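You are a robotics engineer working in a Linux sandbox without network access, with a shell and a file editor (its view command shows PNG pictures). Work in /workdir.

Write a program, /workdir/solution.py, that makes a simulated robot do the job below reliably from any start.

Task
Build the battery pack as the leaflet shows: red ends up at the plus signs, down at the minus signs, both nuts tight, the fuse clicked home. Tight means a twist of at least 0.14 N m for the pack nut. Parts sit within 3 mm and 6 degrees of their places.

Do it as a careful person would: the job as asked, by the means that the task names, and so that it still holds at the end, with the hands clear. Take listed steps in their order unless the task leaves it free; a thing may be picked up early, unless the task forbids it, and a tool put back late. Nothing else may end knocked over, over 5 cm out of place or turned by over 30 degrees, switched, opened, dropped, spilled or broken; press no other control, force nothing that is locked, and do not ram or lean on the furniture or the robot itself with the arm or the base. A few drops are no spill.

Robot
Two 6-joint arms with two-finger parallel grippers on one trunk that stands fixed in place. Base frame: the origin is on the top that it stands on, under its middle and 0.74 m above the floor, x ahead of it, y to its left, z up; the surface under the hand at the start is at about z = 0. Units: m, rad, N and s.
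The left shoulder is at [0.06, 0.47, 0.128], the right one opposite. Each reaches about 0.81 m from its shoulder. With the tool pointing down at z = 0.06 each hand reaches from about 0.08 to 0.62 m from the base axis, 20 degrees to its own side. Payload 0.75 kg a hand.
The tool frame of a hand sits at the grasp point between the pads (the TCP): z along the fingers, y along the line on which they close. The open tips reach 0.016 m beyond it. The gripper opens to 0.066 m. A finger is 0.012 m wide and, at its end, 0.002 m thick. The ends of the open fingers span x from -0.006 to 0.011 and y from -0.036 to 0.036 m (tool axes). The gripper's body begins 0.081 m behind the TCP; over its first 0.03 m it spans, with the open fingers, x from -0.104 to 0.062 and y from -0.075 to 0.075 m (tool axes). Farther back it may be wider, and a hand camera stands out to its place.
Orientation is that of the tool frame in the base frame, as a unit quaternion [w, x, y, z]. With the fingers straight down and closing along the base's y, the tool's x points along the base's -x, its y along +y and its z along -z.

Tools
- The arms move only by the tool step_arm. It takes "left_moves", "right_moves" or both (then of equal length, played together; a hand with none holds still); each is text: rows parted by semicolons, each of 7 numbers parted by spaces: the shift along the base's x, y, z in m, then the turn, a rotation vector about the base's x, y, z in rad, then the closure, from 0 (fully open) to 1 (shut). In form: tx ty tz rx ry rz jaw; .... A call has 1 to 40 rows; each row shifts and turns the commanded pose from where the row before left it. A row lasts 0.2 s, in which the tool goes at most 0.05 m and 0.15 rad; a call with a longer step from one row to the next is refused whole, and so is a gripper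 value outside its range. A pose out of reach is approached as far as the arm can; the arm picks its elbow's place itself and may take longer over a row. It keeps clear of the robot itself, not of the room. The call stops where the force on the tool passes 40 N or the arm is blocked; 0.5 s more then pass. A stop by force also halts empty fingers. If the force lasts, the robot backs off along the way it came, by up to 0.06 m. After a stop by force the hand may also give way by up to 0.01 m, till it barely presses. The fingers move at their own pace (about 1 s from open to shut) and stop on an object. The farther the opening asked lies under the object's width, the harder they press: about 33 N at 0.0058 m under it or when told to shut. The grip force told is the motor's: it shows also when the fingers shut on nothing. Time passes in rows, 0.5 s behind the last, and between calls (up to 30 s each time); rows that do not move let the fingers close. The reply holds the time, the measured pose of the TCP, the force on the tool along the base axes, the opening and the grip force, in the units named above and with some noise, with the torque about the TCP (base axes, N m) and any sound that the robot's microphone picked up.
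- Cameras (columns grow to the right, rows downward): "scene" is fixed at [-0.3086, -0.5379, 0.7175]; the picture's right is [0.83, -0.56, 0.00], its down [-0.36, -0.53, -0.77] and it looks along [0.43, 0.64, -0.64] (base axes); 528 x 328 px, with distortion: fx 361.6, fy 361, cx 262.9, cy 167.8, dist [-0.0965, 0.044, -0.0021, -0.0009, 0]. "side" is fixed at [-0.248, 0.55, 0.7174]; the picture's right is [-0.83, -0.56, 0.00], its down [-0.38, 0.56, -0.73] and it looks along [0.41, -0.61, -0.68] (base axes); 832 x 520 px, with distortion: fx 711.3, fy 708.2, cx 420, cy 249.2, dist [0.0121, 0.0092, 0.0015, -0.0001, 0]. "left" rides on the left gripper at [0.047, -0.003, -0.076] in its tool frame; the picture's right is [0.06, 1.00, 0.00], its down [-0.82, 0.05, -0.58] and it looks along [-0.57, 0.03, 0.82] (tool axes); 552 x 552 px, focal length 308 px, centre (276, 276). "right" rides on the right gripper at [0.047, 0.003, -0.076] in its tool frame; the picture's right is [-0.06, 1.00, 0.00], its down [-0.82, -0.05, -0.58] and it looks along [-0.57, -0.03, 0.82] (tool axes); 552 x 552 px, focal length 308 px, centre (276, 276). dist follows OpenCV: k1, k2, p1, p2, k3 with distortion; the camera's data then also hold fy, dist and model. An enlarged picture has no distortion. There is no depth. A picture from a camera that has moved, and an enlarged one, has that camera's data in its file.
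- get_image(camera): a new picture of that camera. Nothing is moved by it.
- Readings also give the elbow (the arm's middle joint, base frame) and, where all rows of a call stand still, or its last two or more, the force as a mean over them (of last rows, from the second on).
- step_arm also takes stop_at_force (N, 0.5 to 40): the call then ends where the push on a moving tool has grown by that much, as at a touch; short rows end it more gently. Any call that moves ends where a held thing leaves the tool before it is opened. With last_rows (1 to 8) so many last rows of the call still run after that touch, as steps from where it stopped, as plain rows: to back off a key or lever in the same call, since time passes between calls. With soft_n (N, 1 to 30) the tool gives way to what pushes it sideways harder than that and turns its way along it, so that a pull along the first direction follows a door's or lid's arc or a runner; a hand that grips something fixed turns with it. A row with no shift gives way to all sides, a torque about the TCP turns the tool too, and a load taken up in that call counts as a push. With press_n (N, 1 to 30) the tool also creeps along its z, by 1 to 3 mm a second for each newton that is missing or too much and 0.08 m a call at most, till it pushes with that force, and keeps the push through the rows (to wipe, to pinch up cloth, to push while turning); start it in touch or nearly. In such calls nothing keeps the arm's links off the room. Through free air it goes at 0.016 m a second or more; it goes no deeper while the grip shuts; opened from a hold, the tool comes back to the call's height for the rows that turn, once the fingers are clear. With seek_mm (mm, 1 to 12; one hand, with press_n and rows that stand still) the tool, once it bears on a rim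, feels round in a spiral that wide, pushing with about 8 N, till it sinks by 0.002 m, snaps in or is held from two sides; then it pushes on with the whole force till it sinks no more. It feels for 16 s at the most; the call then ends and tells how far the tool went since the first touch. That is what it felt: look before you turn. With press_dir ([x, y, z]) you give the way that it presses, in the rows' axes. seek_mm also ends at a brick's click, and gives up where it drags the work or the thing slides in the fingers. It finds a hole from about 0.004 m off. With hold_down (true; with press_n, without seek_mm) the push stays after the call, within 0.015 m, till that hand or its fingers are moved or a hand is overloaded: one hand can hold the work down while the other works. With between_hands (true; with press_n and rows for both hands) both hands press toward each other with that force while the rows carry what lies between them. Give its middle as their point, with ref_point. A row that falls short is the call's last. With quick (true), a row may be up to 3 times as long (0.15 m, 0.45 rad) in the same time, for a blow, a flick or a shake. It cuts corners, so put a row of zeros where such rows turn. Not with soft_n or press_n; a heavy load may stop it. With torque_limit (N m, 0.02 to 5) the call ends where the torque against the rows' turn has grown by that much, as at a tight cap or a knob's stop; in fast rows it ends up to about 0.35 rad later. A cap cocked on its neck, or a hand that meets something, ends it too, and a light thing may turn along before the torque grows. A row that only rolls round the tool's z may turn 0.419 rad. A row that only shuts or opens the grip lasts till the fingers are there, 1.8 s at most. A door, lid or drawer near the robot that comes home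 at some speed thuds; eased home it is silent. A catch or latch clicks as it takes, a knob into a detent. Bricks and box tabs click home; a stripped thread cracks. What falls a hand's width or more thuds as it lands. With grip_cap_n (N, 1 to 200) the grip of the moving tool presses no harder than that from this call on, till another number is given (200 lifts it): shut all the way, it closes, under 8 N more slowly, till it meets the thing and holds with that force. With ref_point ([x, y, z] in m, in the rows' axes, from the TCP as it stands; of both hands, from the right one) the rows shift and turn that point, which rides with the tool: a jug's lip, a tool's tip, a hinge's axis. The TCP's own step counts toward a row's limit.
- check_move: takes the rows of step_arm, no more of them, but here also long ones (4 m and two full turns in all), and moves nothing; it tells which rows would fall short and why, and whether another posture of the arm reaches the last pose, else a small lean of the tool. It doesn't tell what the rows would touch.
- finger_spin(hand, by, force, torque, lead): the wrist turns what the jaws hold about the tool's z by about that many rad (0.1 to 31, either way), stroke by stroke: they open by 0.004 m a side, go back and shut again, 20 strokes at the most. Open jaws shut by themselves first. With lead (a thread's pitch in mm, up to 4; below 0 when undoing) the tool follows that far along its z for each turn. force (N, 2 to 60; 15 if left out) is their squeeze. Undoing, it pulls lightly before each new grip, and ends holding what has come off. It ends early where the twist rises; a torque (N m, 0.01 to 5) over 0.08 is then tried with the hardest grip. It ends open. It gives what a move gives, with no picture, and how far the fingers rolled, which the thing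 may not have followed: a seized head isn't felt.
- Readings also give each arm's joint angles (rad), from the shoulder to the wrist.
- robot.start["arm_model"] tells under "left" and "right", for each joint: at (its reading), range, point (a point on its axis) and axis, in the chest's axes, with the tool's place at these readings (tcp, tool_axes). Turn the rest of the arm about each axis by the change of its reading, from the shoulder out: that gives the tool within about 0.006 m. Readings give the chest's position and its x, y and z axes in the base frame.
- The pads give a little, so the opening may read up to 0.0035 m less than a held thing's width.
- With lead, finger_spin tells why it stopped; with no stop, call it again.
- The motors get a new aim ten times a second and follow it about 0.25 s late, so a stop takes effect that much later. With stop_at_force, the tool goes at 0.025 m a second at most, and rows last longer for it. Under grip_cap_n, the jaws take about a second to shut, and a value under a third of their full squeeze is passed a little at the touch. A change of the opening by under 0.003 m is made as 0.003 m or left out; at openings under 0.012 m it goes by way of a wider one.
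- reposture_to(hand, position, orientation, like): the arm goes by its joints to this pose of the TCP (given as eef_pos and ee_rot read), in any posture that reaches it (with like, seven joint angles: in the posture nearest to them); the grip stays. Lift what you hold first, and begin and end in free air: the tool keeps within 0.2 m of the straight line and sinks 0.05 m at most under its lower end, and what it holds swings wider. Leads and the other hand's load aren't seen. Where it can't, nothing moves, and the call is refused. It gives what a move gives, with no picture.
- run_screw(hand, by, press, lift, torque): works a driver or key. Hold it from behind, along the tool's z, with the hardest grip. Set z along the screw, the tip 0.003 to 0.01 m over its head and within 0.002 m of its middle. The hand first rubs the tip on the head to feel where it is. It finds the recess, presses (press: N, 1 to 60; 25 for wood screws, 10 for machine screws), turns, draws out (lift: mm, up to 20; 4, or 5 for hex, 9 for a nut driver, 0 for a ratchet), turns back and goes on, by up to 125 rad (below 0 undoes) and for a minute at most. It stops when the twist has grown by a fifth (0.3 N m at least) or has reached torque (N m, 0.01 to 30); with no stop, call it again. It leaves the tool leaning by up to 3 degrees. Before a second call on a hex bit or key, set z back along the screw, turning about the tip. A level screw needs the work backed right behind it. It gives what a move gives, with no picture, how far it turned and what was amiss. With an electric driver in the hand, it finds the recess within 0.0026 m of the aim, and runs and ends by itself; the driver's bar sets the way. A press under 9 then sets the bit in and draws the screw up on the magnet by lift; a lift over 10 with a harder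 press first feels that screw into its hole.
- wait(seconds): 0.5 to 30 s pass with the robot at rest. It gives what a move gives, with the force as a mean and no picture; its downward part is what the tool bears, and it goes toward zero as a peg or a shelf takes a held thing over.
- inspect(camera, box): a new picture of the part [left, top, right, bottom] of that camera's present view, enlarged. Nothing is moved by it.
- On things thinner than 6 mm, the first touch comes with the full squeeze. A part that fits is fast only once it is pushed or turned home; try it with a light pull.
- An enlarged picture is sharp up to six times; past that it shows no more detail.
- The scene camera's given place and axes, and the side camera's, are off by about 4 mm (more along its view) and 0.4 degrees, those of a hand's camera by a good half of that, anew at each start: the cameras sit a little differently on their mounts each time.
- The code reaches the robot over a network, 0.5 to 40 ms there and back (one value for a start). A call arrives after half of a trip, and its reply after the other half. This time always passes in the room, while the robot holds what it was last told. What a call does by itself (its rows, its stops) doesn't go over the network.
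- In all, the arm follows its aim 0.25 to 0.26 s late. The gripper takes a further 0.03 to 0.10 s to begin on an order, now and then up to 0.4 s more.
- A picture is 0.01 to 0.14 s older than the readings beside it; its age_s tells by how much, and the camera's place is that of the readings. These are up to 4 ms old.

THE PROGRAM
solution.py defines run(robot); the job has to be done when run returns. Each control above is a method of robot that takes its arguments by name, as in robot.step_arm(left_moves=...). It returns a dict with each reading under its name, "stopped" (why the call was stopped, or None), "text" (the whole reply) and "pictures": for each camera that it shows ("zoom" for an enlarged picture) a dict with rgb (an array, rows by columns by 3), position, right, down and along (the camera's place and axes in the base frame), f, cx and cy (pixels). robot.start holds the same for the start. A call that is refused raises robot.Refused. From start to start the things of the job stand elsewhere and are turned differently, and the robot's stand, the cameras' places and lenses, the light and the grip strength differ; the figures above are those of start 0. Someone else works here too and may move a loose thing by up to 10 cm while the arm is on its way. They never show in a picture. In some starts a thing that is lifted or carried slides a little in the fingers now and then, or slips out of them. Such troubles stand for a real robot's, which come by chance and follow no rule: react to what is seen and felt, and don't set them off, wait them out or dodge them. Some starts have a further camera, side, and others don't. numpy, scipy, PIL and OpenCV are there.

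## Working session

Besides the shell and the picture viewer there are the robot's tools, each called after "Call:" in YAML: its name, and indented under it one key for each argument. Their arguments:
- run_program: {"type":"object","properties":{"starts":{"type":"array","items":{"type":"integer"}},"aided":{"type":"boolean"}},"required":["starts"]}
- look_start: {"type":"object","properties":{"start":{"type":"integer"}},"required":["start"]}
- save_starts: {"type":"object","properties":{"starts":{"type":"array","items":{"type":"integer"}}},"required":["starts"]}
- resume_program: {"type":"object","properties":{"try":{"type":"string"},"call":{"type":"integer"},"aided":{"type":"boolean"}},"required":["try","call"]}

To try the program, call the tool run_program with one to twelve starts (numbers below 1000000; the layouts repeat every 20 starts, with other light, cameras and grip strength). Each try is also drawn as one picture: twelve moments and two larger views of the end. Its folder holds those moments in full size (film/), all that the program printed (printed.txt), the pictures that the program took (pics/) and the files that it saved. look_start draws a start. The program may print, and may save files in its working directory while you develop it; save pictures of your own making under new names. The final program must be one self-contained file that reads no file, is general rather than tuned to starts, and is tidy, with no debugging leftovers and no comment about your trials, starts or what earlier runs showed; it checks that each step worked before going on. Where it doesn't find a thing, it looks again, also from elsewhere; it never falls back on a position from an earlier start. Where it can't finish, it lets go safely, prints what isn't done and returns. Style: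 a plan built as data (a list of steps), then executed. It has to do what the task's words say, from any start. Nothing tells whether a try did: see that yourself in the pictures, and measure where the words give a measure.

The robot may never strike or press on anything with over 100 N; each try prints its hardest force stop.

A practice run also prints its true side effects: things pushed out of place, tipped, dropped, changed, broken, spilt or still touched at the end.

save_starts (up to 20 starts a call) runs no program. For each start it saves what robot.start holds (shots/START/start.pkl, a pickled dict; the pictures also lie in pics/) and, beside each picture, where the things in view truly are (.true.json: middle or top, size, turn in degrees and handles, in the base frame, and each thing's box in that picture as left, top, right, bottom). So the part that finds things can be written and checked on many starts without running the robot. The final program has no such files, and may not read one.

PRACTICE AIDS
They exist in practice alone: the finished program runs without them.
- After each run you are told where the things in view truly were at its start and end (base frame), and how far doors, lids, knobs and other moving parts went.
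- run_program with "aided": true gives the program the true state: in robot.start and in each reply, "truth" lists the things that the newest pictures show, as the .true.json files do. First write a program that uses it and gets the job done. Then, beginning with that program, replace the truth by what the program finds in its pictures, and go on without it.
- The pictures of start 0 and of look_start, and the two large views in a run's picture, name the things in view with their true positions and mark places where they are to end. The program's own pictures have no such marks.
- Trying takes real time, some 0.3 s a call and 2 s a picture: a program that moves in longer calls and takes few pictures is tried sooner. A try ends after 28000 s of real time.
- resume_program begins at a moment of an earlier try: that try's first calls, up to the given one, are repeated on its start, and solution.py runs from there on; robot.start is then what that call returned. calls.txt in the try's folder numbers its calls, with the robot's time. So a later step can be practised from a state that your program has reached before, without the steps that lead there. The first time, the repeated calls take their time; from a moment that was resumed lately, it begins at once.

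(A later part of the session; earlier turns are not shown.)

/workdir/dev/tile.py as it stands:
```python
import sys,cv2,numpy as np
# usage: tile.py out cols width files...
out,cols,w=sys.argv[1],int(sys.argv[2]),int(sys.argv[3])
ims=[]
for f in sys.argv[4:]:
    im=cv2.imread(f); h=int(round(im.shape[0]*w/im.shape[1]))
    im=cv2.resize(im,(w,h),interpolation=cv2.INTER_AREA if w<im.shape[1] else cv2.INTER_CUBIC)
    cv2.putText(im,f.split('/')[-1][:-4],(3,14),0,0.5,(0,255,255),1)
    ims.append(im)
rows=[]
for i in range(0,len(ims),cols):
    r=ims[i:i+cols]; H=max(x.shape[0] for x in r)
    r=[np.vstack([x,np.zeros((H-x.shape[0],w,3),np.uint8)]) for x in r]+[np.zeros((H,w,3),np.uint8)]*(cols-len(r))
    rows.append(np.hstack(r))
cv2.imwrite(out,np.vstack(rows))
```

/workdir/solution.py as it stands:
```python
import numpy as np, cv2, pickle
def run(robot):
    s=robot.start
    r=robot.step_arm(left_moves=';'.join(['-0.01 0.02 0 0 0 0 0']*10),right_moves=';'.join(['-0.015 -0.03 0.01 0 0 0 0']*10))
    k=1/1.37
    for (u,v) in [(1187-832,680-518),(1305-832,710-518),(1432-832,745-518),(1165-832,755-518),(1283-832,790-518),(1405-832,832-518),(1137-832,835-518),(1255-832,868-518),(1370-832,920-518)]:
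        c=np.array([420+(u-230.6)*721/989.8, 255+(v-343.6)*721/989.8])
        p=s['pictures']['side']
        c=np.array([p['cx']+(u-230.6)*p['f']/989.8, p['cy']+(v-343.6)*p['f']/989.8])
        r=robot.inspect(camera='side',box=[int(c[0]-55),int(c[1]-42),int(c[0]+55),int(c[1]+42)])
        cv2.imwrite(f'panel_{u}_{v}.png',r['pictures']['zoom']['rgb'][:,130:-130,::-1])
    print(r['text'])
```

View /workdir/dev/t.png

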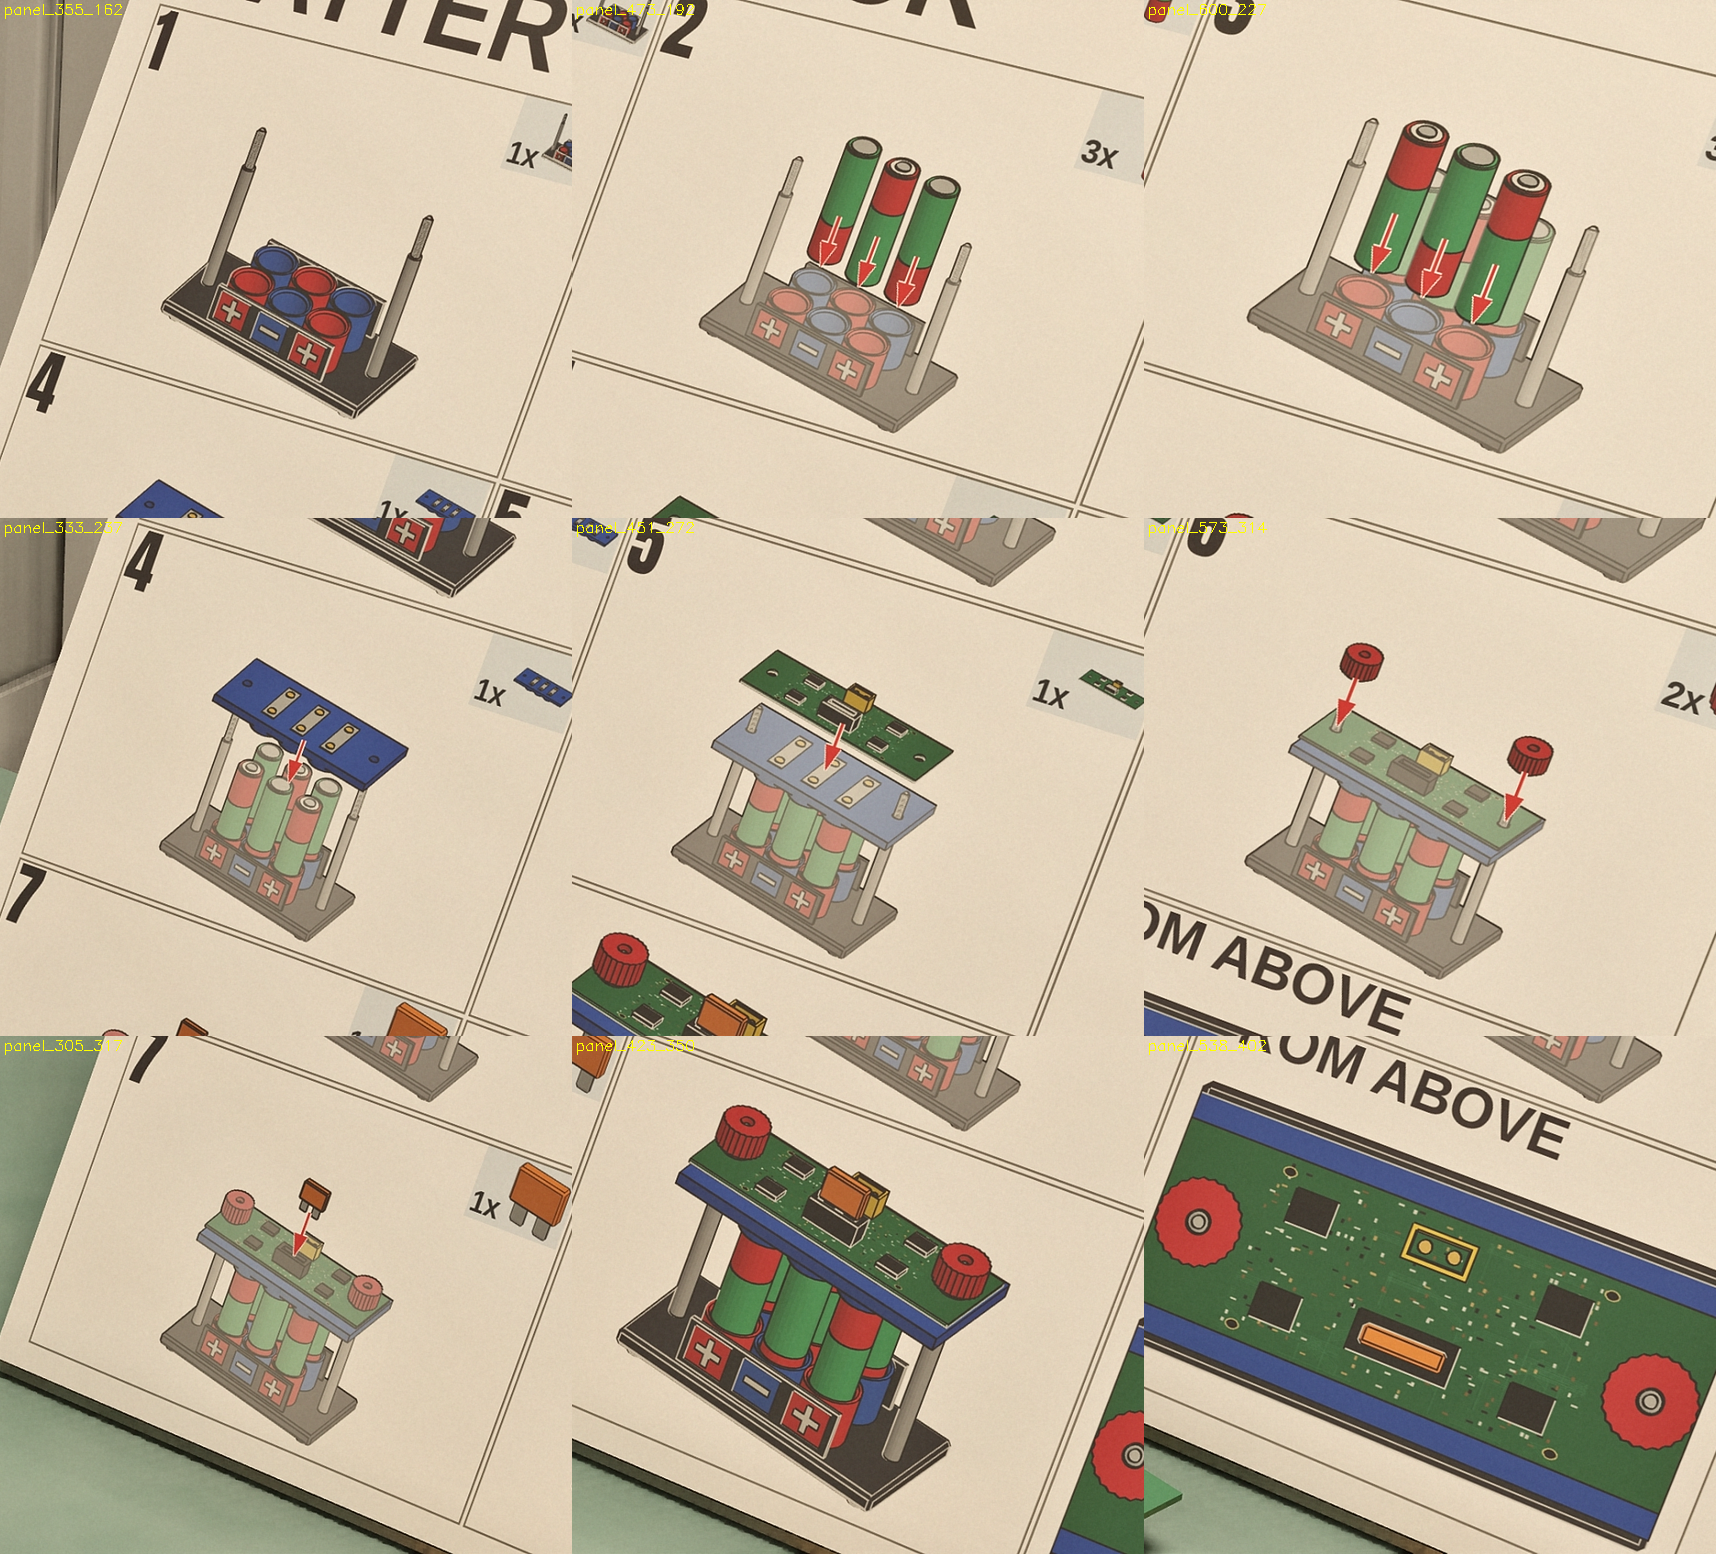

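```bash
cd /workdir; cat > dev/lib0.py <<'E'
import numpy as np, cv2, pickle, time
from scipy.spatial.transform import Rotation as Rot
def quat2R(q): return Rot.from_quat([q[1],q[2],q[3],q[0]]).as_matrix()
def rv(v): return Rot.from_rotvec(v).as_matrix()
def logR(R): return Rot.from_matrix(R).as_rotvec()
DOWN=np.diag([-1.,1,-1])
def Rz(a): return rv([0,0,a])
def down(yaw,pitch=0): return Rz(yaw)@rv([0,pitch,0])@DOWN
class Dev:
    def __init__(s,robot):
        s.r=robot; s.last=robot.start; s.jaw={'left':0,'right':0}; s.log=[]
    def call(s,name,tag='',**k):
        t=time.time()
        r=getattr(s.r,name)(**k); s.last=r if 'left_eef_pos' in r else s.last
        rr={a:b for a,b in r.items() if a not in('pictures',)}
        rr['pictures']={c:{a:(b if a!='rgb' else cv2.imencode('.png',b[:,:,::-1])[1].tobytes()) for a,b in p.items()} for c,p in r.get('pictures',{}).items()}
        s.log.append(dict(name=name,tag=tag,args=k,reply=rr,state={a:b for a,b in s.last.items() if a not in('pictures','text')},real=time.time()-t))
        return r
    def pose(s,h): return np.array(s.last[h+'_eef_pos']),quat2R(s.last[h+'_ee_rot'])
    def rel(s,h,dp,dr=(0,0,0),step=0.03,rstep=0.12,tag='',hold=0,**k):
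        dp=np.array(dp,float); dr=np.array(dr,float)
        n=int(max(1,np.ceil(np.linalg.norm(dp)/step),np.ceil(np.linalg.norm(dr)/rstep)))
        row=' '.join(f'{x:.6f}' for x in [*(dp/n),*(dr/n),s.jaw[h]])
        rows=[row]*n+[f'0 0 0 0 0 0 {s.jaw[h]}']*hold
        while rows:
            r=s.call('step_arm',tag,**{h+'_moves':';'.join(rows[:40])},**k); rows=rows[40:]
            if r['stopped']: print('STOP',r['stopped']); break
        return r
    def goto(s,h,p,R,it=1,**k):
        for i in range(it):
            p0,R0=s.pose(h); r=s.rel(h,np.array(p)-p0,logR(R@R0.T),**k)
        return r
    def err(s,h,p,R):
        p0,R0=s.pose(h); return np.round((p0-p)*1e3,1),np.round(np.degrees(logR(R0@R.T)),2)
    def grip(s,h,j,**k):
        s.jaw[h]=j; return s.call('step_arm',**{h+'_moves':f'0 0 0 0 0 0 {j}'},**k)
    def pic(s,c,tag=''): return s.call('get_image',tag,camera=c)['pictures'][c]
    def zoom(s,c,box,tag=''): return s.call('inspect',tag,camera=c,box=[int(x) for x in box])['pictures']['zoom']
    def save(s): pickle.dump(dict(log=s.log,start={a:b for a,b in s.r.start.items() if a!='pictures'}),open('log.pkl','wb'))
def truth(r,n): return [t for t in r['truth'] if t['name']==n]
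def proj(p,X):
    d=np.array(X)-p['position']; z=d@p['along']
    return np.array([p['cx']+p['f']*(d@p['right'])/z, p['cy']+p['f']*(d@p['down'])/z])
E
cat > dev/e1.py <<'E'
def run(robot):
    d=Dev(robot); t0=time.time()
    H=np.array(truth(robot.start,'cell holder')[0]['centre']); H[2]=0
    d.goto('right',[0.2,-0.3,0.25],down(0))
    h='left'
    p=H+[0,0,0.15]; R=down(0)
    for i in range(5):
        d.goto(h,p,R); print('it',i,d.err(h,p,R),d.last[h+'_force'])
    for ax in range(3):
        for sg in (1,-1):
            p0,R0=d.pose(h); out=[]
            for i in range(10):
                dp=np.zeros(3); dp[ax]=sg*0.001
                d.rel(h,dp); out.append(d.err(h,p0,R0))
            print('axis',ax,sg); print(np.array([np.r_[a,b] for a,b in out]).T, d.last[h+'_force'])
    p0,R0=d.pose(h)
    for i in range(3):
        r=d.call('wait',seconds=2); print('wait',d.err(h,p0,R0),r[h+'_force'])
    print(r['text'])
    for ax in range(3):
        p0,R0=d.pose(h); out=[]
        for i in range(8):
            dr=np.zeros(3); dr[ax]=np.radians(0.5)*(1 if i<4 else -1)
            d.rel(h,[0,0,0],dr); out.append(d.err(h,p0,R0))
        print('rot axis',ax); print(np.array([np.r_[a,b] for a,b in out]).T)
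    print('real',time.time()-t0,len(d.log))
    # views of the holder
    for h,park in (('left',[0.2,0.3,0.25]),('right',[0.2,-0.3,0.25])):
        for (off,yaw,pit) in [((0,0,.15),0,0),((-.03,0,.12),0,0),((0.0,0.02,.13),0.8,0),((0.0,-0.02,.13),-0.8,0),((0.0,0.0,.13),-1.6,0),((0.0,0.0,.13),0,0),((0.0,0.0,.13),1.6,0),((-0.02,0.0,.13),0,0.3),((-0.02,0.0,.13),0,-0.3),((-0.04,0.05,.16),0,0),((-0.04,-0.05,.16),0,0)]:
            d.goto(h,H+off,down(yaw,pit),it=2,hold=1); d.pic(h,'holder')
        d.goto(h,park,down(0))
    print('real',time.time()-t0,len(d.log))
    d.save()
E
cat dev/lib0.py dev/e1.py > solution.py
```

```text
(no output)
```

Call:
run_program:
  starts: [16]
  aided: true

```text
start 16: the program ran to its end; ended at 154 s after 161 calls; force stops 0; side effects: none; picture: runs/005_start16/film.png
truly, at the start (base frame, m): cell holder middle [0.238, -0.002, 0.047], turned 115.0 degrees; pack cell middle [0.149, 0.137, 0.033], turned 110.0 degrees; pack cell middle [0.264, 0.133, 0.037], turned -138.0 degrees; pack cell middle [0.224, 0.229, 0.037], turned -63.0 degrees; pack cell middle [0.275, 0.255, 0.037], turned -90.0 degrees; pack cell middle [0.261, 0.222, 0.037], turned -18.0 degrees; pack cell middle [0.365, 0.262, 0.009], turned -92.0 degrees; contact plate middle [0.3, -0.205, 0.009], turned -87.0 degrees; protection board middle [0.267, -0.243, 0.019], turned 109.0 degrees; blade fuse middle [0.171, -0.263, 0.014], turned -87.0 degrees; pack nut middle [0.165, -0.158, 0.011], turned -87.0 degrees; pack nut middle [0.201, -0.21, 0.011], turned -81.0 degrees; battery pack leaflet middle [0.495, 0.094, 0.133], turned -91.0 degrees; cell tray middle [0.24, 0.205, 0.009], turned -90.0 degrees; lid tray middle [0.24,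 -0.209, 0.008], turned -87.0 degrees
truly, at the end (base frame, m): cell holder middle [0.238, -0.002, 0.047], turned 115.0 degrees; pack cell middle [0.149, 0.137, 0.033], turned 110.0 degrees; pack cell middle [0.264, 0.133, 0.037], turned -138.0 degrees; pack cell middle [0.224, 0.229, 0.037], turned -63.0 degrees; pack cell middle [0.275, 0.255, 0.037], turned -90.0 degrees; pack cell middle [0.261, 0.222, 0.037], turned -18.0 degrees; pack cell middle [0.365, 0.262, 0.009], turned -92.0 degrees; contact plate middle [0.3, -0.205, 0.009], turned -87.0 degrees; protection board middle [0.267, -0.243, 0.019], turned 109.0 degrees; blade fuse middle [0.171, -0.263, 0.014], turned -87.0 degrees; pack nut middle [0.165, -0.158, 0.011], turned -87.0 degrees; pack nut middle [0.201, -0.21, 0.011], turned -81.0 degrees; cell tray middle [0.24, 0.205, 0.009], turned -90.0 degrees; lid tray middle [0.24, -0.209, 0.008], turned -87.0 degrees; battery pack leaflet middle [0.495, 0.094, 0.133], turned -91.0 degrees
0.11 -0.11 -0.11 -0.11 -0.11 -0.11 -0.11 -0.11 -0.11 -0.11]] [-3.1, 10.9, -3.7]
axis 2 -1
[[ 0.    0.1   0.2   0.5   0.4   0.4   0.6   0.3   0.    0.  ]
 [-0.1  -0.2  -0.7  -1.4  -1.4  -1.8  -1.5  -1.1  -0.6  -0.6 ]
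 [ 0.   -0.1   0.1  -0.2  -0.4  -1.5  -3.   -5.1  -7.5  -7.7 ]
 [ 0.    0.   -0.11 -0.34 -0.34 -0.46 -0.34 -0.23 -0.11 -0.11]
 [ 0.    0.   -0.11 -0.12 -0.12 -0.23 -0.12 -0.12 -0.   -0.  ]
 [ 0.    0.    0.    0.    0.    0.    0.    0.   -0.   -0.  ]] [0.2, -0.9, 1.9]
wait (array([ 0.1, -0.1, -0.6]), array([0., 0., 0.])) [0.5, 0.5, 0.9]
wait (array([ 0. , -0.1, -1. ]), array([0.11, 0.  , 0.  ])) [0.1, 1.4, 0.7]
wait (array([ 0. , -0.1, -1.2]), array([0.11, 0.  , 0.  ])) [-0.3, 1.6, -0.1]
time: 58.3
left_eef_pos: [0.2387, -0.0023, 0.1498]
left_ee_rot: [0.0, -0.002, 1.0, -0.002]
left_force: [-0.3, 1.6, -0.1]
left_mean force: [-0.24, 1.02, 0.9]
left_torque: [0.11, 0.04, 0.02]
left_gripper_width: 0.0661
left_grasp_force: 0.1
left_joint angles: [1.208, 0.536, 0.0, 1.054, 0.002, 1.548, 1.211]
left_elbow: [0.132, 0.2791, 0.356]
right_eef_pos: [0.2011, -0.3019, 0.2568]
right_ee_rot: [0.001, -0.001, 1.0, 0.005]
right_force: [1.0, 0.3, 0.4]
right_mean force: [0.58, 0.84, 0.09]
right_torque: [0.02, 0.01, -0.01]
right_gripper_width: 0.0661
right_grasp_force: 0.0
right_joint angles: [0.867, -0.463, 0.0, 1.922, 0.005, 1.674, 0.867]
right_elbow: [0.0081, -0.5311, 0.4232]
chest position: [-0.0, 0.0, 0.1279]
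chest axes: [[1.0, 0.0, 0.0], [0.0, 1.0, 0.0], [0.0, 0.0, 1.0]]
rot axis 0
[[ 0.1   0.1   0.8   0.9   1.1   1.    1.4   0.6 ]
 [ 1.6   1.7   1.4   1.6   0.2  -0.3  -0.6  -1.1 ]
 [-0.2   0.   -0.1   0.    0.1  -2.8  -4.8  -8.8 ]
 [ 0.69  0.69  1.26  1.83  1.38  1.26  1.26  1.03]
 [ 0.    0.    0.    0.    0.    0.    0.    0.12]
 [-0.   -0.   -0.   -0.   -0.   -0.   -0.   -0.11]]
rot axis 1
[[-1.   -0.8  -1.5  -1.5  -0.7   0.8   1.7   1.3 ]
 [-0.4   0.    0.7   1.6   1.7   1.4   1.5   0.6 ]
 [-0.2  -0.1   0.    0.7   0.7   1.    1.1   0.1 ]
 [-0.11 -0.23 -0.23 -0.23 -0.23 -0.34 -0.11 -0.23]
 [ 0.46  1.03  1.49  1.95  1.83  1.37  0.68  0.34]
 [ 0.12  0.12  0.24  0.24  0.24  0.24  0.35  0.23]]
rot axis 2
[[ 0.   -0.1  -0.1  -0.2  -0.2  -0.3  -0.4  -0.4 ]
 [ 0.1   0.1   0.1   0.1   0.1   0.2   0.2   0.2 ]
 [ 0.    0.    0.1   0.1   0.2   0.3   0.3   0.3 ]
 [ 0.    0.    0.    0.12  0.01  0.12  0.    0.  ]
 [ 0.    0.11 -0.01 -0.01 -0.01 -0.01 -0.   -0.  ]
 [ 0.    0.46  1.03  1.6   1.6   1.49  0.92  0.11]]
real 117.6203625202179 93
real 253.96120262145996 161
```

```bash
cd /workdir; head -48 runs/005_start16/printed.txt; python3 -c "
import pickle
L=pickle.load(open('runs/005_start16/log.pkl','rb'))['log']
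import numpy as np
print([(l['name'][:4],round(l['real'],1),len(l['args'].get('left_moves',l['args'].get('right_moves','')).split(';'))) for l in L[:8]+L[93:112]])
print(L[5]['reply']['truth'][:2])
"; cd runs/005_start16/pics; python3 /workdir/dev/tile.py /workdir/dev/t.png 3 552 $(ls *left.png | sed -n '2,4p;8,10p')
```

```text
it 0 (array([2.1, 3.9, 2.3]), array([ 0.11, -0.23,  0.23])) [-3.6, 11.2, -2.6]
it 1 (array([-1. , -0.2, -0.2]), array([ 0.23, -0.34, -0.23])) [-3.1, 9.4, -2.5]
it 2 (array([-2. , -1.4, -0.5]), array([ 0.  ,  0.  , -0.23])) [-3.8, 10.8, -3.8]
it 3 (array([-0.3, -0.8, -0.5]), array([0.  , 0.11, 0.11])) [0.2, -0.2, 0.6]
it 4 (array([ 0.8,  0. , -0.7]), array([0.  , 0.11, 0.34])) [0.8, -1.4, 1.4]
axis 0 1
[[ 1.    1.5   1.8   2.5   3.6   4.5   5.4   6.5   8.2   8.7 ]
 [ 0.    0.2   0.3   0.5  -0.6  -0.5  -0.5   0.   -0.2  -0.3 ]
 [-0.1   0.    0.    0.2   0.7   0.6   0.5   0.6   0.8   0.6 ]
 [ 0.    0.    0.    0.    0.   -0.11 -0.11 -0.11 -0.11 -0.11]
 [ 0.    0.    0.    0.    0.   -0.   -0.   -0.   -0.   -0.  ]
 [ 0.    0.    0.    0.    0.    0.    0.    0.    0.    0.  ]] [-4.8, 11.0, -3.4]
axis 0 -1
[[ 0.1   0.1   0.1  -0.3  -0.5  -1.8  -3.3  -4.4  -5.9  -7.8 ]
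 [ 0.    0.    0.   -0.1  -0.1   0.1  -0.6  -0.4  -0.8  -0.4 ]
 [ 0.1   0.   -0.1  -0.3  -0.4  -1.3  -1.4  -3.1  -3.5  -6.7 ]
 [ 0.    0.    0.   -0.   -0.    0.23  0.23  0.34  0.34  0.57]
 [ 0.    0.    0.   -0.   -0.    0.12  0.12  0.12  0.12  0.23]
 [ 0.    0.    0.   -0.11 -0.11 -0.11 -0.   -0.   -0.   -0.  ]] [3.2, -8.2, 2.1]
axis 1 1
[[-0.7  -0.8  -0.9  -1.4  -1.4  -1.6  -1.3  -1.4  -1.7  -1.7 ]
 [ 0.3   1.2   1.3   2.6   2.7   4.2   4.7   5.5   7.    8.  ]
 [-2.3  -4.2  -4.3  -7.6  -7.5  -8.   -8.9  -8.2  -8.5  -8.1 ]
 [ 0.23  0.34  0.34  0.69  0.69  0.8   0.8   0.8   0.8   0.8 ]
 [ 0.    0.    0.    0.23  0.23  0.23  0.23  0.23  0.23  0.23]
 [-0.12 -0.12 -0.12 -0.12 -0.   -0.   -0.   -0.   -0.   -0.  ]] [4.5, -12.5, 3.3]
axis 1 -1
[[ 0.1   0.1   0.3   0.5   1.    1.    1.    1.6   1.9   1.6 ]
 [ 0.1   0.1  -0.1  -0.6  -1.9  -2.4  -2.5  -4.   -6.   -6.4 ]
 [ 0.1   0.3   1.5   2.7   5.1   6.1   6.3   9.6  14.2  15.1 ]
 [ 0.    0.   -0.11 -0.23 -0.57 -0.69 -0.69 -1.03 -1.6  -1.6 ]
 [ 0.    0.   -0.   -0.12 -0.23 -0.23 -0.23 -0.35 -0.58 -0.58]
 [ 0.    0.    0.   -0.   -0.11  0.    0.    0.    0.    0.  ]] [-4.0, 10.4, -2.8]
axis 2 1
[[-1.3  -1.2  -1.2  -1.   -1.1  -1.   -1.1  -1.   -0.9  -0.9 ]
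 [-0.3  -0.2  -0.2  -0.1   0.1   0.   -0.2  -0.2  -0.4  -0.5 ]
 [ 0.    1.4   1.9   2.6   2.8   2.9   5.2   6.2   7.7   8.5 ]
 [ 0.    0.11  0.11  0.11  0.23  0.23  0.23  0.11  0.11  0.11]
 [-0.    0.    0.    0.    0.11  0.    0.    0.    0.    0.  ]
 [-0.11 -0.11 -0.11 -0.11 -0.11 -0.11 -0.11 -0.11 -0.11 -0.11]] [-3.1, 10.9, -3.7]
axis 2 -1
[[ 0.    0.1   0.2   0.5   0.4   0.4   0.6   0.3   0.    0.  ]
 [-0.1  -0.2  -0.7  -1.4  -1.4  -1.8  -1.5  -1.1  -0.6  -0.6 ]
 [ 0.   -0.1   0.1  -0.2  -0.4  -1.5  -3.   -5.1  -7.5  -7.7 ]
 [ 0.    0.   -0.11 -0.34 -0.34 -0.46 -0.34 -0.23 -0.11 -0.11]
 [ 0.    0.   -0.11 -0.12 -0.12 -0.23 -0.12 -0.12 -0.   -0.  ]
 [ 0.    0.    0.    0.    0.    0.    0.    0.   -0.   -0.  ]] [0.2, -0.9, 1.9]
wait (array([ 0.1, -0.1, -0.6]), array([0., 0., 0.])) [0.5, 0.5, 0.9]
[('step', 3.4, 9), ('step', 3.6, 9), ('step', 1.3, 1), ('step', 1.3, 1), ('step', 1.2, 1), ('step', 1.0, 1), ('step', 1.3, 1), ('step', 1.3, 1), ('step', 1.2, 2), ('step', 1.2, 2), ('get_', 0.9, 1), ('step', 1.5, 3), ('step', 1.2, 2), ('get_', 1.1, 1), ('step', 2.7, 8), ('step', 1.1, 2), ('get_', 0.9, 1), ('step', 4.7, 15), ('step', 1.5, 2), ('get_', 0.9, 1), ('step', 3.0, 8), ('step', 1.5, 2), ('get_', 0.9, 1), ('step', 5.5, 15), ('step', 1.6, 2), ('get_', 0.9, 1), ('step', 4.9, 15)]
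[{'name': 'cell holder', 'centre': [0.238, -0.002, 0.047], 'size': [0.124, 0.06, 0.094], 'yaw': 115.0, 'tilt': 0, 'foot_top_z': [0.0, 0.094]}, {'name': 'pack cell', 'centre': [0.149, 0.137, 0.033], 'size': [0.018, 0.018, 0.065], 'yaw': 110.0, 'tilt': 0, 'foot_top_z': [0.0, 0.065]}]
```

View /workdir/dev/t.png

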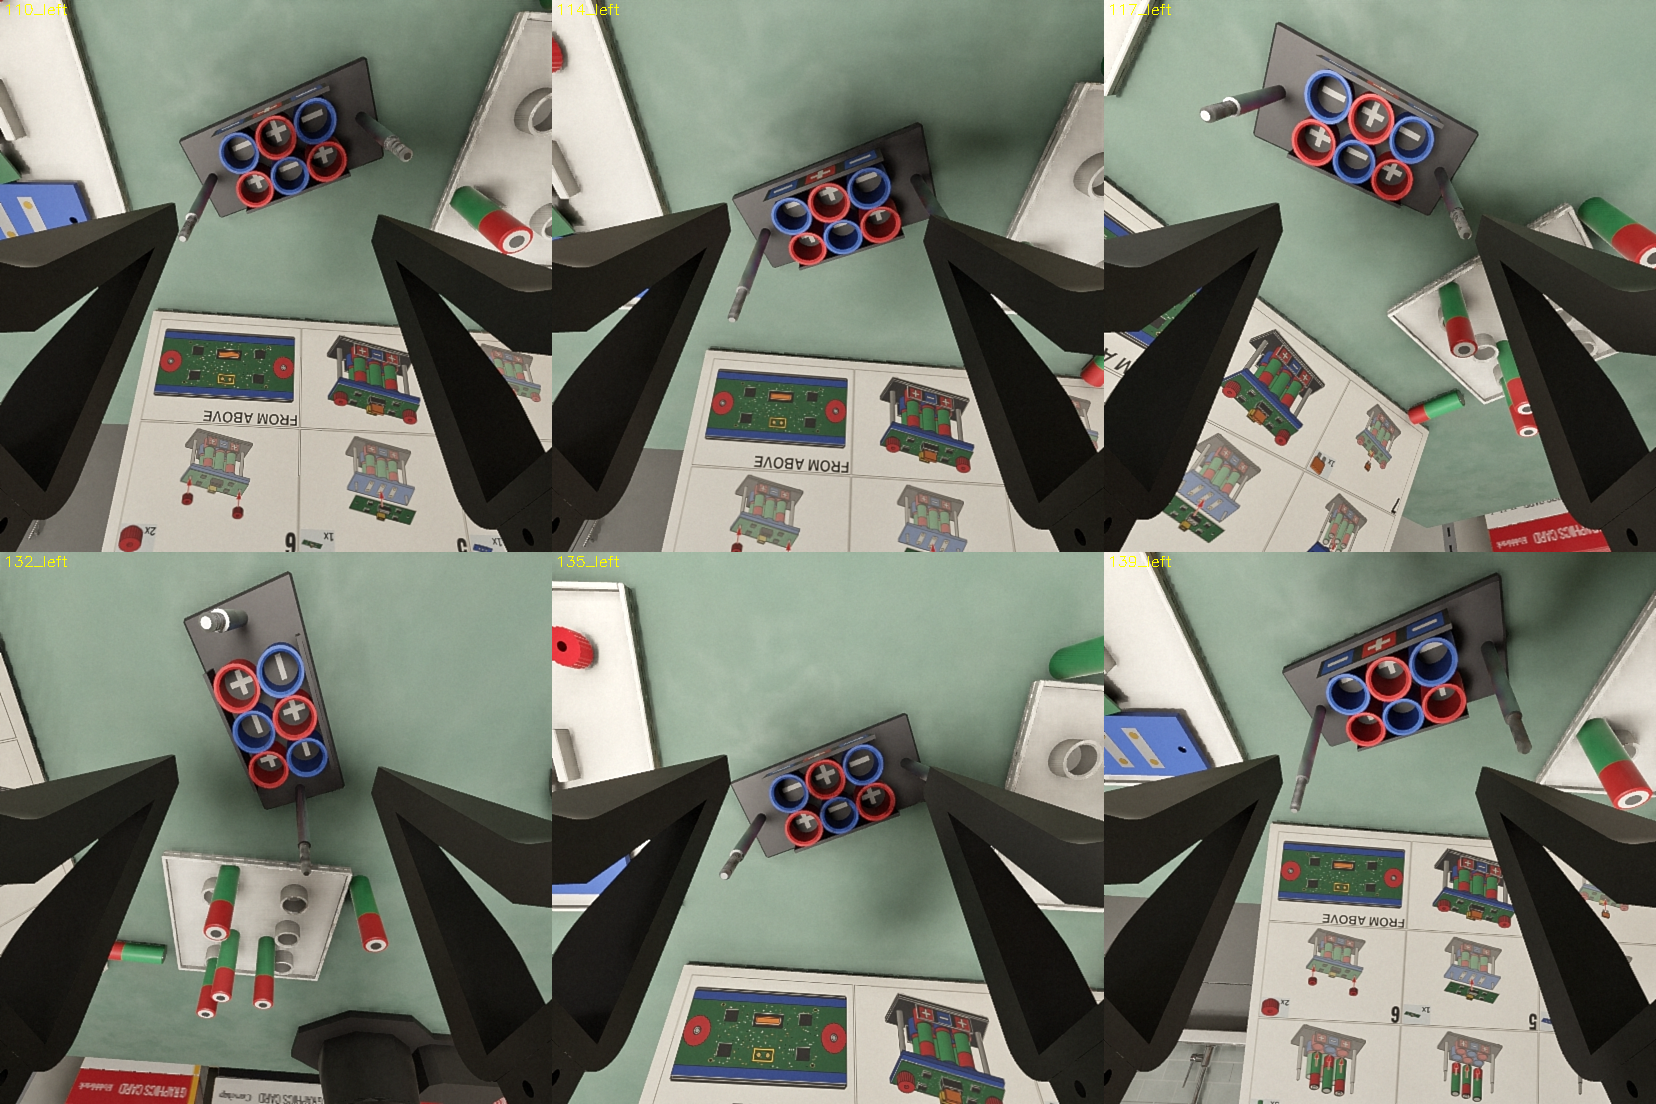

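```bash
cd /workdir; cat > dev/kin.py <<'E'
import numpy as np, pickle
from scipy.spatial.transform import Rotation as Rot
from lib0 import *
IDX=[0,1,3,4,5,6]
class Kin:
    def __init__(s,h):
        s.sg=1 if h=='left' else -1
        s.base=np.array([0.06,0.47*s.sg,0.128])
    def frames(s,q):
        R=Rz(-s.sg*q[0]); p=s.base.copy(); P=[p]; A=[np.array([0,0,-s.sg*1.])]
        y=lambda a: rv([0,a,0]); z=Rz
        P.append(p); A.append(R[:,1]); R=R@y(q[1]); p=p+R@[0.05955,0,0.3]
        P.append(p); A.append(R[:,1]); R=R@y(q[2]); p=p+R@[0,0,0.3]
        P.append(p); A.append(-R[:,2]*s.sg); R=R@z(-s.sg*q[3])
        P.append(p); A.append(R[:,1]); R=R@y(q[4]); p=p+R@[0,0,0.1997]
        P.append(p); A.append(-R[:,2]*s.sg); R=R@z(-s.sg*q[5])
        return p,R,np.array(P),np.array(A)
    def fk(s,q): return s.frames(q)[:2]
    def jac(s,q):
        p,R,P,A=s.frames(q); return np.vstack([np.cross(A,p-P).T,A.T])
    def ik(s,p,R,q):
        q=np.array(q,float)
        for i in range(30):
            p0,R0=s.fk(q); e=np.r_[p-p0,logR(R@R0.T)]
            if np.abs(e).max()<1e-8: break
            J=s.jac(q); q=q+np.linalg.solve(J.T@J+1e-7*np.eye(6),J.T@e)
        return q
if __name__=='__main__':
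    D=pickle.load(open('../runs/005_start16/log.pkl','rb')); L=D['log']
    np.set_printoptions(precision=2,suppress=True,linewidth=200)
    for h in('left','right'):
        k=Kin(h); m=D['start']['arm_model'][h]; q=np.array(m['at'])[IDX]
        p,R,P,A=k.frames(q); print(p-[0,0,.128]-m['tcp'],(R.T-m['tool_axes']).round(3),(A-np.array(m['axis'])[IDX]).round(3))
        E=[]
        for l in L:
            st=l['state']; p,R=k.fk(np.array(st[h+'_joint angles'])[IDX]); E.append(np.r_[(p-st[h+'_eef_pos'])*1e3,np.degrees(logR(R@quat2R(st[h+'_ee_rot']).T))])
        print(np.mean(E,0),np.std(E,0))
    h='left'; k=Kin(h); st=D['start']; pc=np.array(st[h+'_eef_pos']); Rc=quat2R(st[h+'_ee_rot'])
    for i,l in enumerate(L):
        if h+'_moves' not in l['args']: continue
        for row in l['args'][h+'_moves'].split(';'):
            v=np.array(row.split(),float); pc=pc+v[:3]; Rc=rv(v[3:6])@Rc
        st=l['state']; q=np.array(st[h+'_joint angles'])[IDX]
        q=k.ik(np.array(st[h+'_eef_pos']),quat2R(st[h+'_ee_rot']),q); qc=k.ik(pc,Rc,q)
        tau=k.jac(q).T@np.r_[st[h+'_force'],st[h+'_torque']]
        if i<46 or i>92: print(i,np.degrees(q),np.degrees(qc-q),tau)
E
cd dev; python3 kin.py
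```

```text
[-0. -0.  0.] [[ 0.  0.  0.]
 [ 0. -0. -0.]
 [-0. -0. -0.]] [[ 0.  0.  0.]
 [-0.  0.  0.]
 [-0.  0.  0.]
 [-0. -0. -0.]
 [-0.  0.  0.]
 [-0.  0.  0.]]
[-0.05  0.03 -0.01  0.02  0.03 -0.06] [0.27 0.23 0.33 0.07 0.06 0.07]
[-0. -0.  0.] [[ 0. -0.  0.]
 [-0.  0. -0.]
 [-0. -0.  0.]] [[ 0.  0.  0.]
 [ 0.  0.  0.]
 [ 0.  0.  0.]
 [ 0. -0. -0.]
 [-0.  0. -0.]
 [-0. -0.  0.]]
[-0.04 -0.25 -0.07 -0.06  0.06 -0.01] [0.22 0.26 0.29 0.08 0.06 0.06]
1 [69.06 30.03 61.1  -0.25 88.89 69.29] [ 0.26  0.64 -0.6   0.3  -0.17  0.14] [-0.36  0.85  3.03 -0.06  2.18  0.03]
2 [69.61 30.78 60.33 -0.4  88.99 69.39] [-0.02  0.61 -0.59  0.7  -0.25  0.08] [-0.16  1.12  2.85 -0.02  2.05 -0.04]
3 [69.61 30.89 60.2  -0.   88.91 69.38] [-0.29  0.46 -0.42  0.7  -0.26  0.04] [-0.11  1.54  3.36 -0.05  2.15  0.01]
4 [69.36 30.93 60.12  0.11 88.98 69.47] [-0.31  0.26 -0.19  0.59 -0.34 -0.09] [-0.04 -0.2  -0.14 -0.08  0.04 -0.02]
5 [69.21 30.84 60.31  0.11 88.89 69.55] [-0.18  0.15 -0.14  0.48 -0.32 -0.31] [-0.17 -0.64 -0.71 -0.09 -0.28  0.04]
6 [69.1  30.93 60.18  0.11 88.93 69.45] [-0.18  0.15 -0.16  0.49 -0.3  -0.31] [-0.06 -0.12  0.26 -0.03  0.28  0.03]
7 [69.04 30.93 60.17  0.11 88.95 69.38] [-0.22  0.24 -0.29  0.49 -0.25 -0.35] [0.27 0.82 3.03 0.09 2.21 0.01]
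8 [69.01 30.93 60.16  0.11 88.95 69.35] [-0.29  0.33 -0.44  0.49 -0.19 -0.42] [0.64 1.61 3.26 0.19 2.   0.01]
9 [68.93 30.95 60.1   0.11 89.   69.27] [-0.32  0.41 -0.53  0.49 -0.18 -0.44] [0.14 1.33 3.02 0.02 1.94 0.03]
10 [68.85 31.3  59.41  0.11 89.33 69.2 ] [-0.35  0.14  0.01  0.49 -0.45 -0.48] [ 0.02  1.09  2.96 -0.05  2.05  0.01]
11 [68.74 31.27 59.48  0.15 89.18 69.08] [-0.34  0.27 -0.23  0.45 -0.24 -0.46] [0.56 1.2  3.01 0.17 2.04 0.02]
12 [68.64 31.35 59.36  0.15 89.22 68.99] [-0.35  0.28 -0.27  0.45 -0.21 -0.47] [0.35 0.83 2.96 0.13 2.19 0.01]
13 [68.51 31.33 59.37  0.15 89.23 68.85] [-0.32  0.39 -0.43  0.45 -0.15 -0.44] [ 0.48  0.4   1.64  0.18  1.25 -0.  ]
14 [68.34 31.54 58.99  0.15 89.41 68.68] [-0.25  0.28 -0.21  0.45 -0.27 -0.37] [0.44 1.19 3.29 0.13 2.3  0.03]
15 [68.29 31.61 58.91  0.15 89.42 68.63] [-0.31  0.31 -0.29  0.45 -0.21 -0.43] [0.14 1.31 3.29 0.05 2.24 0.06]
16 [68.28 31.62 58.87  0.15 89.45 68.62] [-0.19  0.2  -0.09  0.45 -0.3  -0.32] [-0.04  0.3   1.19 -0.08  0.91 -0.  ]
17 [68.28 31.62 58.89  0.15 89.43 68.62] [-0.09  0.11  0.05  0.45 -0.35 -0.21] [ 0.06 -0.29 -0.26 -0.   -0.04 -0.01]
18 [68.28 31.62 58.91  0.15 89.41 68.62] [ 0.01  0.01  0.19  0.45 -0.4  -0.11] [-0.48 -0.76 -0.48 -0.21  0.04 -0.06]
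19 [68.32 31.6  58.97  0.15 89.36 68.55] [ 0.07 -0.07  0.28  0.45 -0.41  0.06] [-0.41 -1.32 -1.6  -0.22 -0.66 -0.02]
20 [68.35 31.58 59.02  0.15 89.33 68.57] [ 0.16 -0.14  0.39  0.45 -0.45  0.15] [-0.44 -0.53 -0.68 -0.16 -0.31 -0.03]
21 [68.46 31.64 59.09  0.17 89.45 68.69] [ 0.14 -0.29  0.47  0.42 -0.64  0.13] [-0.31 -1.57 -2.11 -0.18 -1.   -0.02]
22 [68.65 31.67 59.07  0.17 89.45 68.99] [ 0.06 -0.41  0.65  0.42 -0.7  -0.06] [-0.24 -0.84 -1.64 -0.14 -0.95 -0.07]
23 [68.77 31.62 59.47  0.13 89.2  69.12] [ 0.04 -0.45  0.4   0.46 -0.51 -0.08] [-0.38 -1.25 -2.05 -0.2  -1.11 -0.06]
24 [68.95 31.58 59.61  0.13 89.1  69.29] [-0.02 -0.5   0.41  0.46 -0.47 -0.15] [-0.11 -1.16 -2.3  -0.07 -1.38  0.  ]
25 [69.12 31.56 60.26  0.16 88.73 69.46] [-0.09 -0.57 -0.09  0.43 -0.16 -0.22] [-0.03 -0.79 -2.33  0.   -1.62 -0.01]
26 [69.22 31.64 60.58  0.08 88.55 69.44] [-0.23 -0.88 -0.01  0.51 -0.14 -0.24] [ 0.04 -1.4  -2.92  0.01 -1.81 -0.05]
27 [69.21 31.53 61.12  0.04 88.22 69.43] [-0.26 -1.   -0.17  0.55  0.03 -0.27] [ 0.05 -0.89 -2.88  0.07 -2.04 -0.  ]
28 [69.21 31.5  61.19  0.04 88.18 69.44] [-0.31 -1.2   0.15  0.55 -0.08 -0.32] [-0.24 -0.91 -2.72 -0.06 -1.85 -0.01]
29 [69.18 31.55 61.75  0.13 87.98 69.4 ] [-0.31 -1.47 -0.03  0.46 -0.03 -0.33] [ 0.54 -0.63 -3.26  0.26 -2.49  0.02]
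30 [69.17 31.52 61.77  0.13 87.98 69.51] [-0.35 -1.67  0.32  0.46 -0.19 -0.48] [ 0.23 -0.51 -2.38  0.12 -1.86  0.01]
31 [69.15 31.27 62.3   0.09 87.81 69.49] [-0.37 -1.64  0.16  0.5  -0.17 -0.5 ] [ 0.32 -0.7  -3.26  0.18 -2.48  0.01]
32 [69.1  31.19 62.6   0.09 87.59 69.44] [-0.36 -1.79  0.24  0.5  -0.09 -0.49] [ 0.49 -1.18 -3.66  0.2  -2.55  0.  ]
33 [69.08 31.   62.8   0.09 87.59 69.41] [-0.38 -1.81  0.41  0.5  -0.24 -0.51] [ 0.54 -0.56 -3.02  0.2  -2.3  -0.01]
34 [69.05 30.64 63.45  0.09 87.29 69.39] [-0.39 -1.68  0.12  0.51 -0.08 -0.53] [-0.2  -0.55 -3.01 -0.05 -2.27  0.02]
35 [69.01 30.42 63.76  0.09 87.21 69.34] [-0.39 -1.67  0.18  0.51 -0.15 -0.53] [ 0.09 -1.39 -3.76  0.1  -2.48  0.04]
36 [68.99 30.4  63.76  0.09 87.22 69.33] [-0.33 -1.44 -0.19  0.51 -0.02 -0.47] [ 0.11  0.55 -0.8   0.04 -0.96 -0.04]
37 [68.99 30.4  63.73  0.09 87.25 69.33] [-0.29 -1.22 -0.52  0.51  0.09 -0.43] [ 0.37  0.08 -0.98  0.18 -0.88 -0.02]
38 [68.96 30.35 63.58  0.13 87.35 69.3 ] [-0.22 -0.95 -0.74  0.47  0.15 -0.35] [0.36 1.81 1.51 0.2  0.26 0.02]
39 [68.99 30.34 63.37  0.06 87.42 69.33] [-0.2  -0.71 -0.9   0.53  0.22 -0.34] [-0.31  1.61  1.86 -0.1   0.7   0.03]
40 [68.98 30.33 62.91  0.08 87.52 69.21] [-0.16 -0.48 -0.82  0.52  0.27 -0.17] [ 0.21  1.73  2.17  0.08  0.91 -0.01]
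41 [68.99 30.34 62.7   0.12 87.61 69.32] [-0.12 -0.26 -0.99  0.48  0.33 -0.25] [-0.46  1.89  2.43 -0.16  1.07 -0.01]
42 [68.99 30.36 62.63  0.12 87.66 69.33] [-0.08 -0.06 -1.3   0.48  0.43 -0.21] [-0.21  1.05  1.75 -0.09  0.95  0.02]
43 [68.98 30.41 61.92  0.13 87.97 69.32] [-0.03  0.12 -0.97  0.46  0.28 -0.16] [ 0.09  1.64  2.92  0.07  1.64 -0.01]
44 [69.03 30.33 61.17  0.12 88.17 69.38] [-0.05  0.43 -0.61  0.47  0.23 -0.17] [0.02 1.23 3.23 0.04 2.18 0.01]
45 [69.08 30.39 60.9   0.12 88.39 69.42] [-0.05  0.6  -0.73  0.47  0.18 -0.18] [ 0.03  1.01  2.99  0.03  2.08 -0.01]
93 [69.29 31.38 60.79 -0.14 88.52 69.18] [ 0.03 -1.35 -0.64  0.51  0.34 -0.1 ] [-0.2   0.66 -1.45 -0.01 -1.72 -0.  ]
94 [69.38 31.16 60.29 -0.18 89.34 69.16] [-0.01 -1.71 -0.67  0.68 -0.06  0.09] [-0.4   1.73  0.87 -0.21 -0.26 -0.02]
96 [72.56 28.93 68.44 -0.19 82.09 72.58] [ 0.07 -1.9   0.28  0.73 -0.32  0.09] [ 0.34 -0.49 -3.14  0.08 -2.31 -0.01]
97 [72.57 28.61 69.34 -0.01 81.69 72.57] [ 0.09 -1.52 -0.04  0.73 -0.02  0.11] [-0.74 -0.42 -2.9  -0.38 -2.16 -0.05]
99 [ 69.55  27.11  70.21  -1.6   83.1  115.29] [-0.44 -1.9   0.55  1.07 -0.71 -0.16] [-0.18 -0.14 -2.48 -0.16 -2.08 -0.06]
100 [ 68.44  26.39  71.07   0.    82.54 114.6 ] [-0.39 -1.49  0.21  1.11 -0.75 -0.41] [ 0.02 -0.43 -3.05 -0.01 -2.2  -0.  ]
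102 [69.08 36.76 51.18  2.22 93.22 24.01] [ 0.31  0.43 -0.31 -0.2  -0.16 -0.25] [-0.14  1.25  2.84 -0.06  2.12  0.06]
103 [70.09 36.61 54.73  0.17 88.98 23.93] [ 0.33 -0.5   0.68 -0.38 -0.52  0.12] [-0.26 -1.51 -2.24 -0.02 -1.26  0.02]
105 [ 69.42  32.2   64.27   0.69  85.1  -22.59] [ 0.11 -1.8   0.29 -0.7  -0.57  0.23] [ 0.08 -0.48 -3.31  0.08 -2.55  0.  ]
106 [ 69.13  31.5   63.54   0.42  85.65 -22.85] [ 0.33 -2.23  0.38 -1.13 -0.93  0.74] [-0.26  1.02 -0.72 -0.06 -1.1   0.01]
108 [70.21 31.46 59.4  -3.11 90.32 70.11] [ 0.08  0.73 -1.03  0.39  0.37  0.5 ] [-0.27  0.83  2.44 -0.01  1.74 -0.05]
109 [69.79 31.48 62.63 -0.28 85.66 70.27] [-0.37  0.2   0.18  0.68 -0.08 -0.45] [ 0.1  -0.74 -1.19 -0.   -0.54  0.01]
111 [ 69.49  31.52  63.7   -0.54  85.8  161.  ] [-0.37 -1.12  1.58  0.83 -2.15 -0.26] [-0.17 -0.63 -0.55 -0.05 -0.21 -0.02]
112 [ 69.52  31.51  63.96  -0.48  85.39 161.35] [-0.56 -1.64  1.4   1.32 -2.3  -0.61] [ 0.42 -0.17 -1.66  0.08 -1.31 -0.04]
114 [64.75 35.79 56.17 17.28 96.81 65.84] [-0.32  1.   -1.49  0.69  0.65 -0.45] [ 0.75  1.02  2.99 -0.23  2.18  0.04]
115 [64.88 35.88 57.7  15.79 94.24 64.97] [ 0.09 -0.11 -0.2   0.5  -0.12 -0.22] [-0.91 -1.15 -1.83 -0.01 -0.98  0.  ]
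117 [ 78.26  27.87  72.72 -17.11  77.7   80.75] [ 0.   -1.66  0.17  0.25 -0.35  0.21] [ 0.14 -0.24 -2.82 -0.29 -2.1  -0.03]
118 [ 78.25  26.58  72.82 -17.33  77.75  81.41] [-0.08 -1.85  0.46  0.32 -0.67  0.28] [ 0.75 -0.21 -2.56 -0.06 -1.94 -0.04]
120 [72.13 17.28 79.09 -0.2  82.73 73.07] [-0.42 -1.57  0.51  0.74  0.05 -0.59] [ 0.37 -0.53 -3.04  0.14 -2.23  0.03]
121 [71.81 17.19 79.59  0.26 83.19 71.67] [-0.35 -1.42  0.65  0.5  -0.18 -0.37] [-0.1  -0.01 -2.32 -0.08 -1.89  0.02]
123 [74.79 39.02 42.23  0.24 97.87 74.71] [ 0.16  0.57 -0.63  0.19 -0.04  0.33] [-0.24  1.99  3.62 -0.09  2.74 -0.04]
124 [75.3  42.06 38.58 -0.42 99.6  75.58] [ 0.04  0.12  0.15  0.62 -0.61 -0.05] [-0.2   2.19  3.71 -0.01  2.92 -0.04]
126 [ 51.6  -25.3  110.23   0.48  95.02  51.53] [-0.91 -0.78  1.23  0.22 -0.45 -0.98] [ 0.03 -0.04 -2.08  0.02 -1.4   0.02]
```

```bash
cd /workdir/dev; cat > tri.py <<'E'
import json,numpy as np
p=json.load(open('../runs/003_start9/pics/002_zoom.json'))
def ray(u,v): 
    d=np.array(p['along'])+np.array(p['right'])*(u-p['cx'])/p['f']+np.array(p['down'])*(v-p['cy'])/p['f']; return np.array(p['position']),d
def hit(u,v,z):
    o,d=ray(u,v); return o+d*(z-o[2])/d[2]
for n,(u,v),z in [('c1',(221,302),.007),('c2',(476,457),.007),('c3',(590,378),.007),('b1',(329,275),.027),('r',(379,301),.027),('b',(430,330),.027),('r',(377,247),.027),('b',(426,274),.027),('r',(476,301),.027),('tip',(295,72),.094),('tip',(522,188),.094),('sh',(296,126),.077),('sh',(520,244),.077),('pb',(515,400),.007)]:
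    print(n,(hit(u,v,z)*1e3).round(1))
E
python3 tri.py; python3 -c "
import cv2
im=cv2.imread('../runs/003_start9/pics/002_zoom.png')[50:480,200:610]
cv2.imwrite('t.png',cv2.resize(im,None,fx=2.5,fy=2.5,interpolation=cv2.INTER_CUBIC))
import pickle
L=pickle.load(open('../runs/005_start16/log.pkl','rb'))['log']
print(L[95]['reply'].keys()); print(L[95]['reply']['text']); print({k:v for k,v in L[95]['reply']['pictures']['left'].items() if k!='rgb'})
"
```

```text
c1 [251.7 122.1   7. ]
c2 [246.4  -2.9   7. ]
c3 [306.3  -4.1   7. ]
b1 [269.7  85.4  27. ]
r [269.9  61.8  27. ]
b [269.1  37.5  27. ]
r [294.2  84.6  27. ]
b [293.4  60.5  27. ]
r [292.8  36.8  27. ]
tip [282.2 113.   94. ]
tip [278.4   7.3  94. ]
sh [276.2 107.   77. ]
sh [272.6   2.6  77. ]
pb [279.1   7.1   7. ]
dict_keys(['stopped', 'text', 'taken', 'truth', 'pictures'])
taken
{'position': array([ 0.1908, -0.0039,  0.2226]), 'right': array([-0.0574,  0.9983,  0.0127]), 'down': array([0.8182, 0.0398, 0.5735]), 'along': array([ 0.572 ,  0.0433, -0.8191]), 'f': 308.4, 'cx': 276.0, 'cy': 276.0, 'age_s': 0.121}
```

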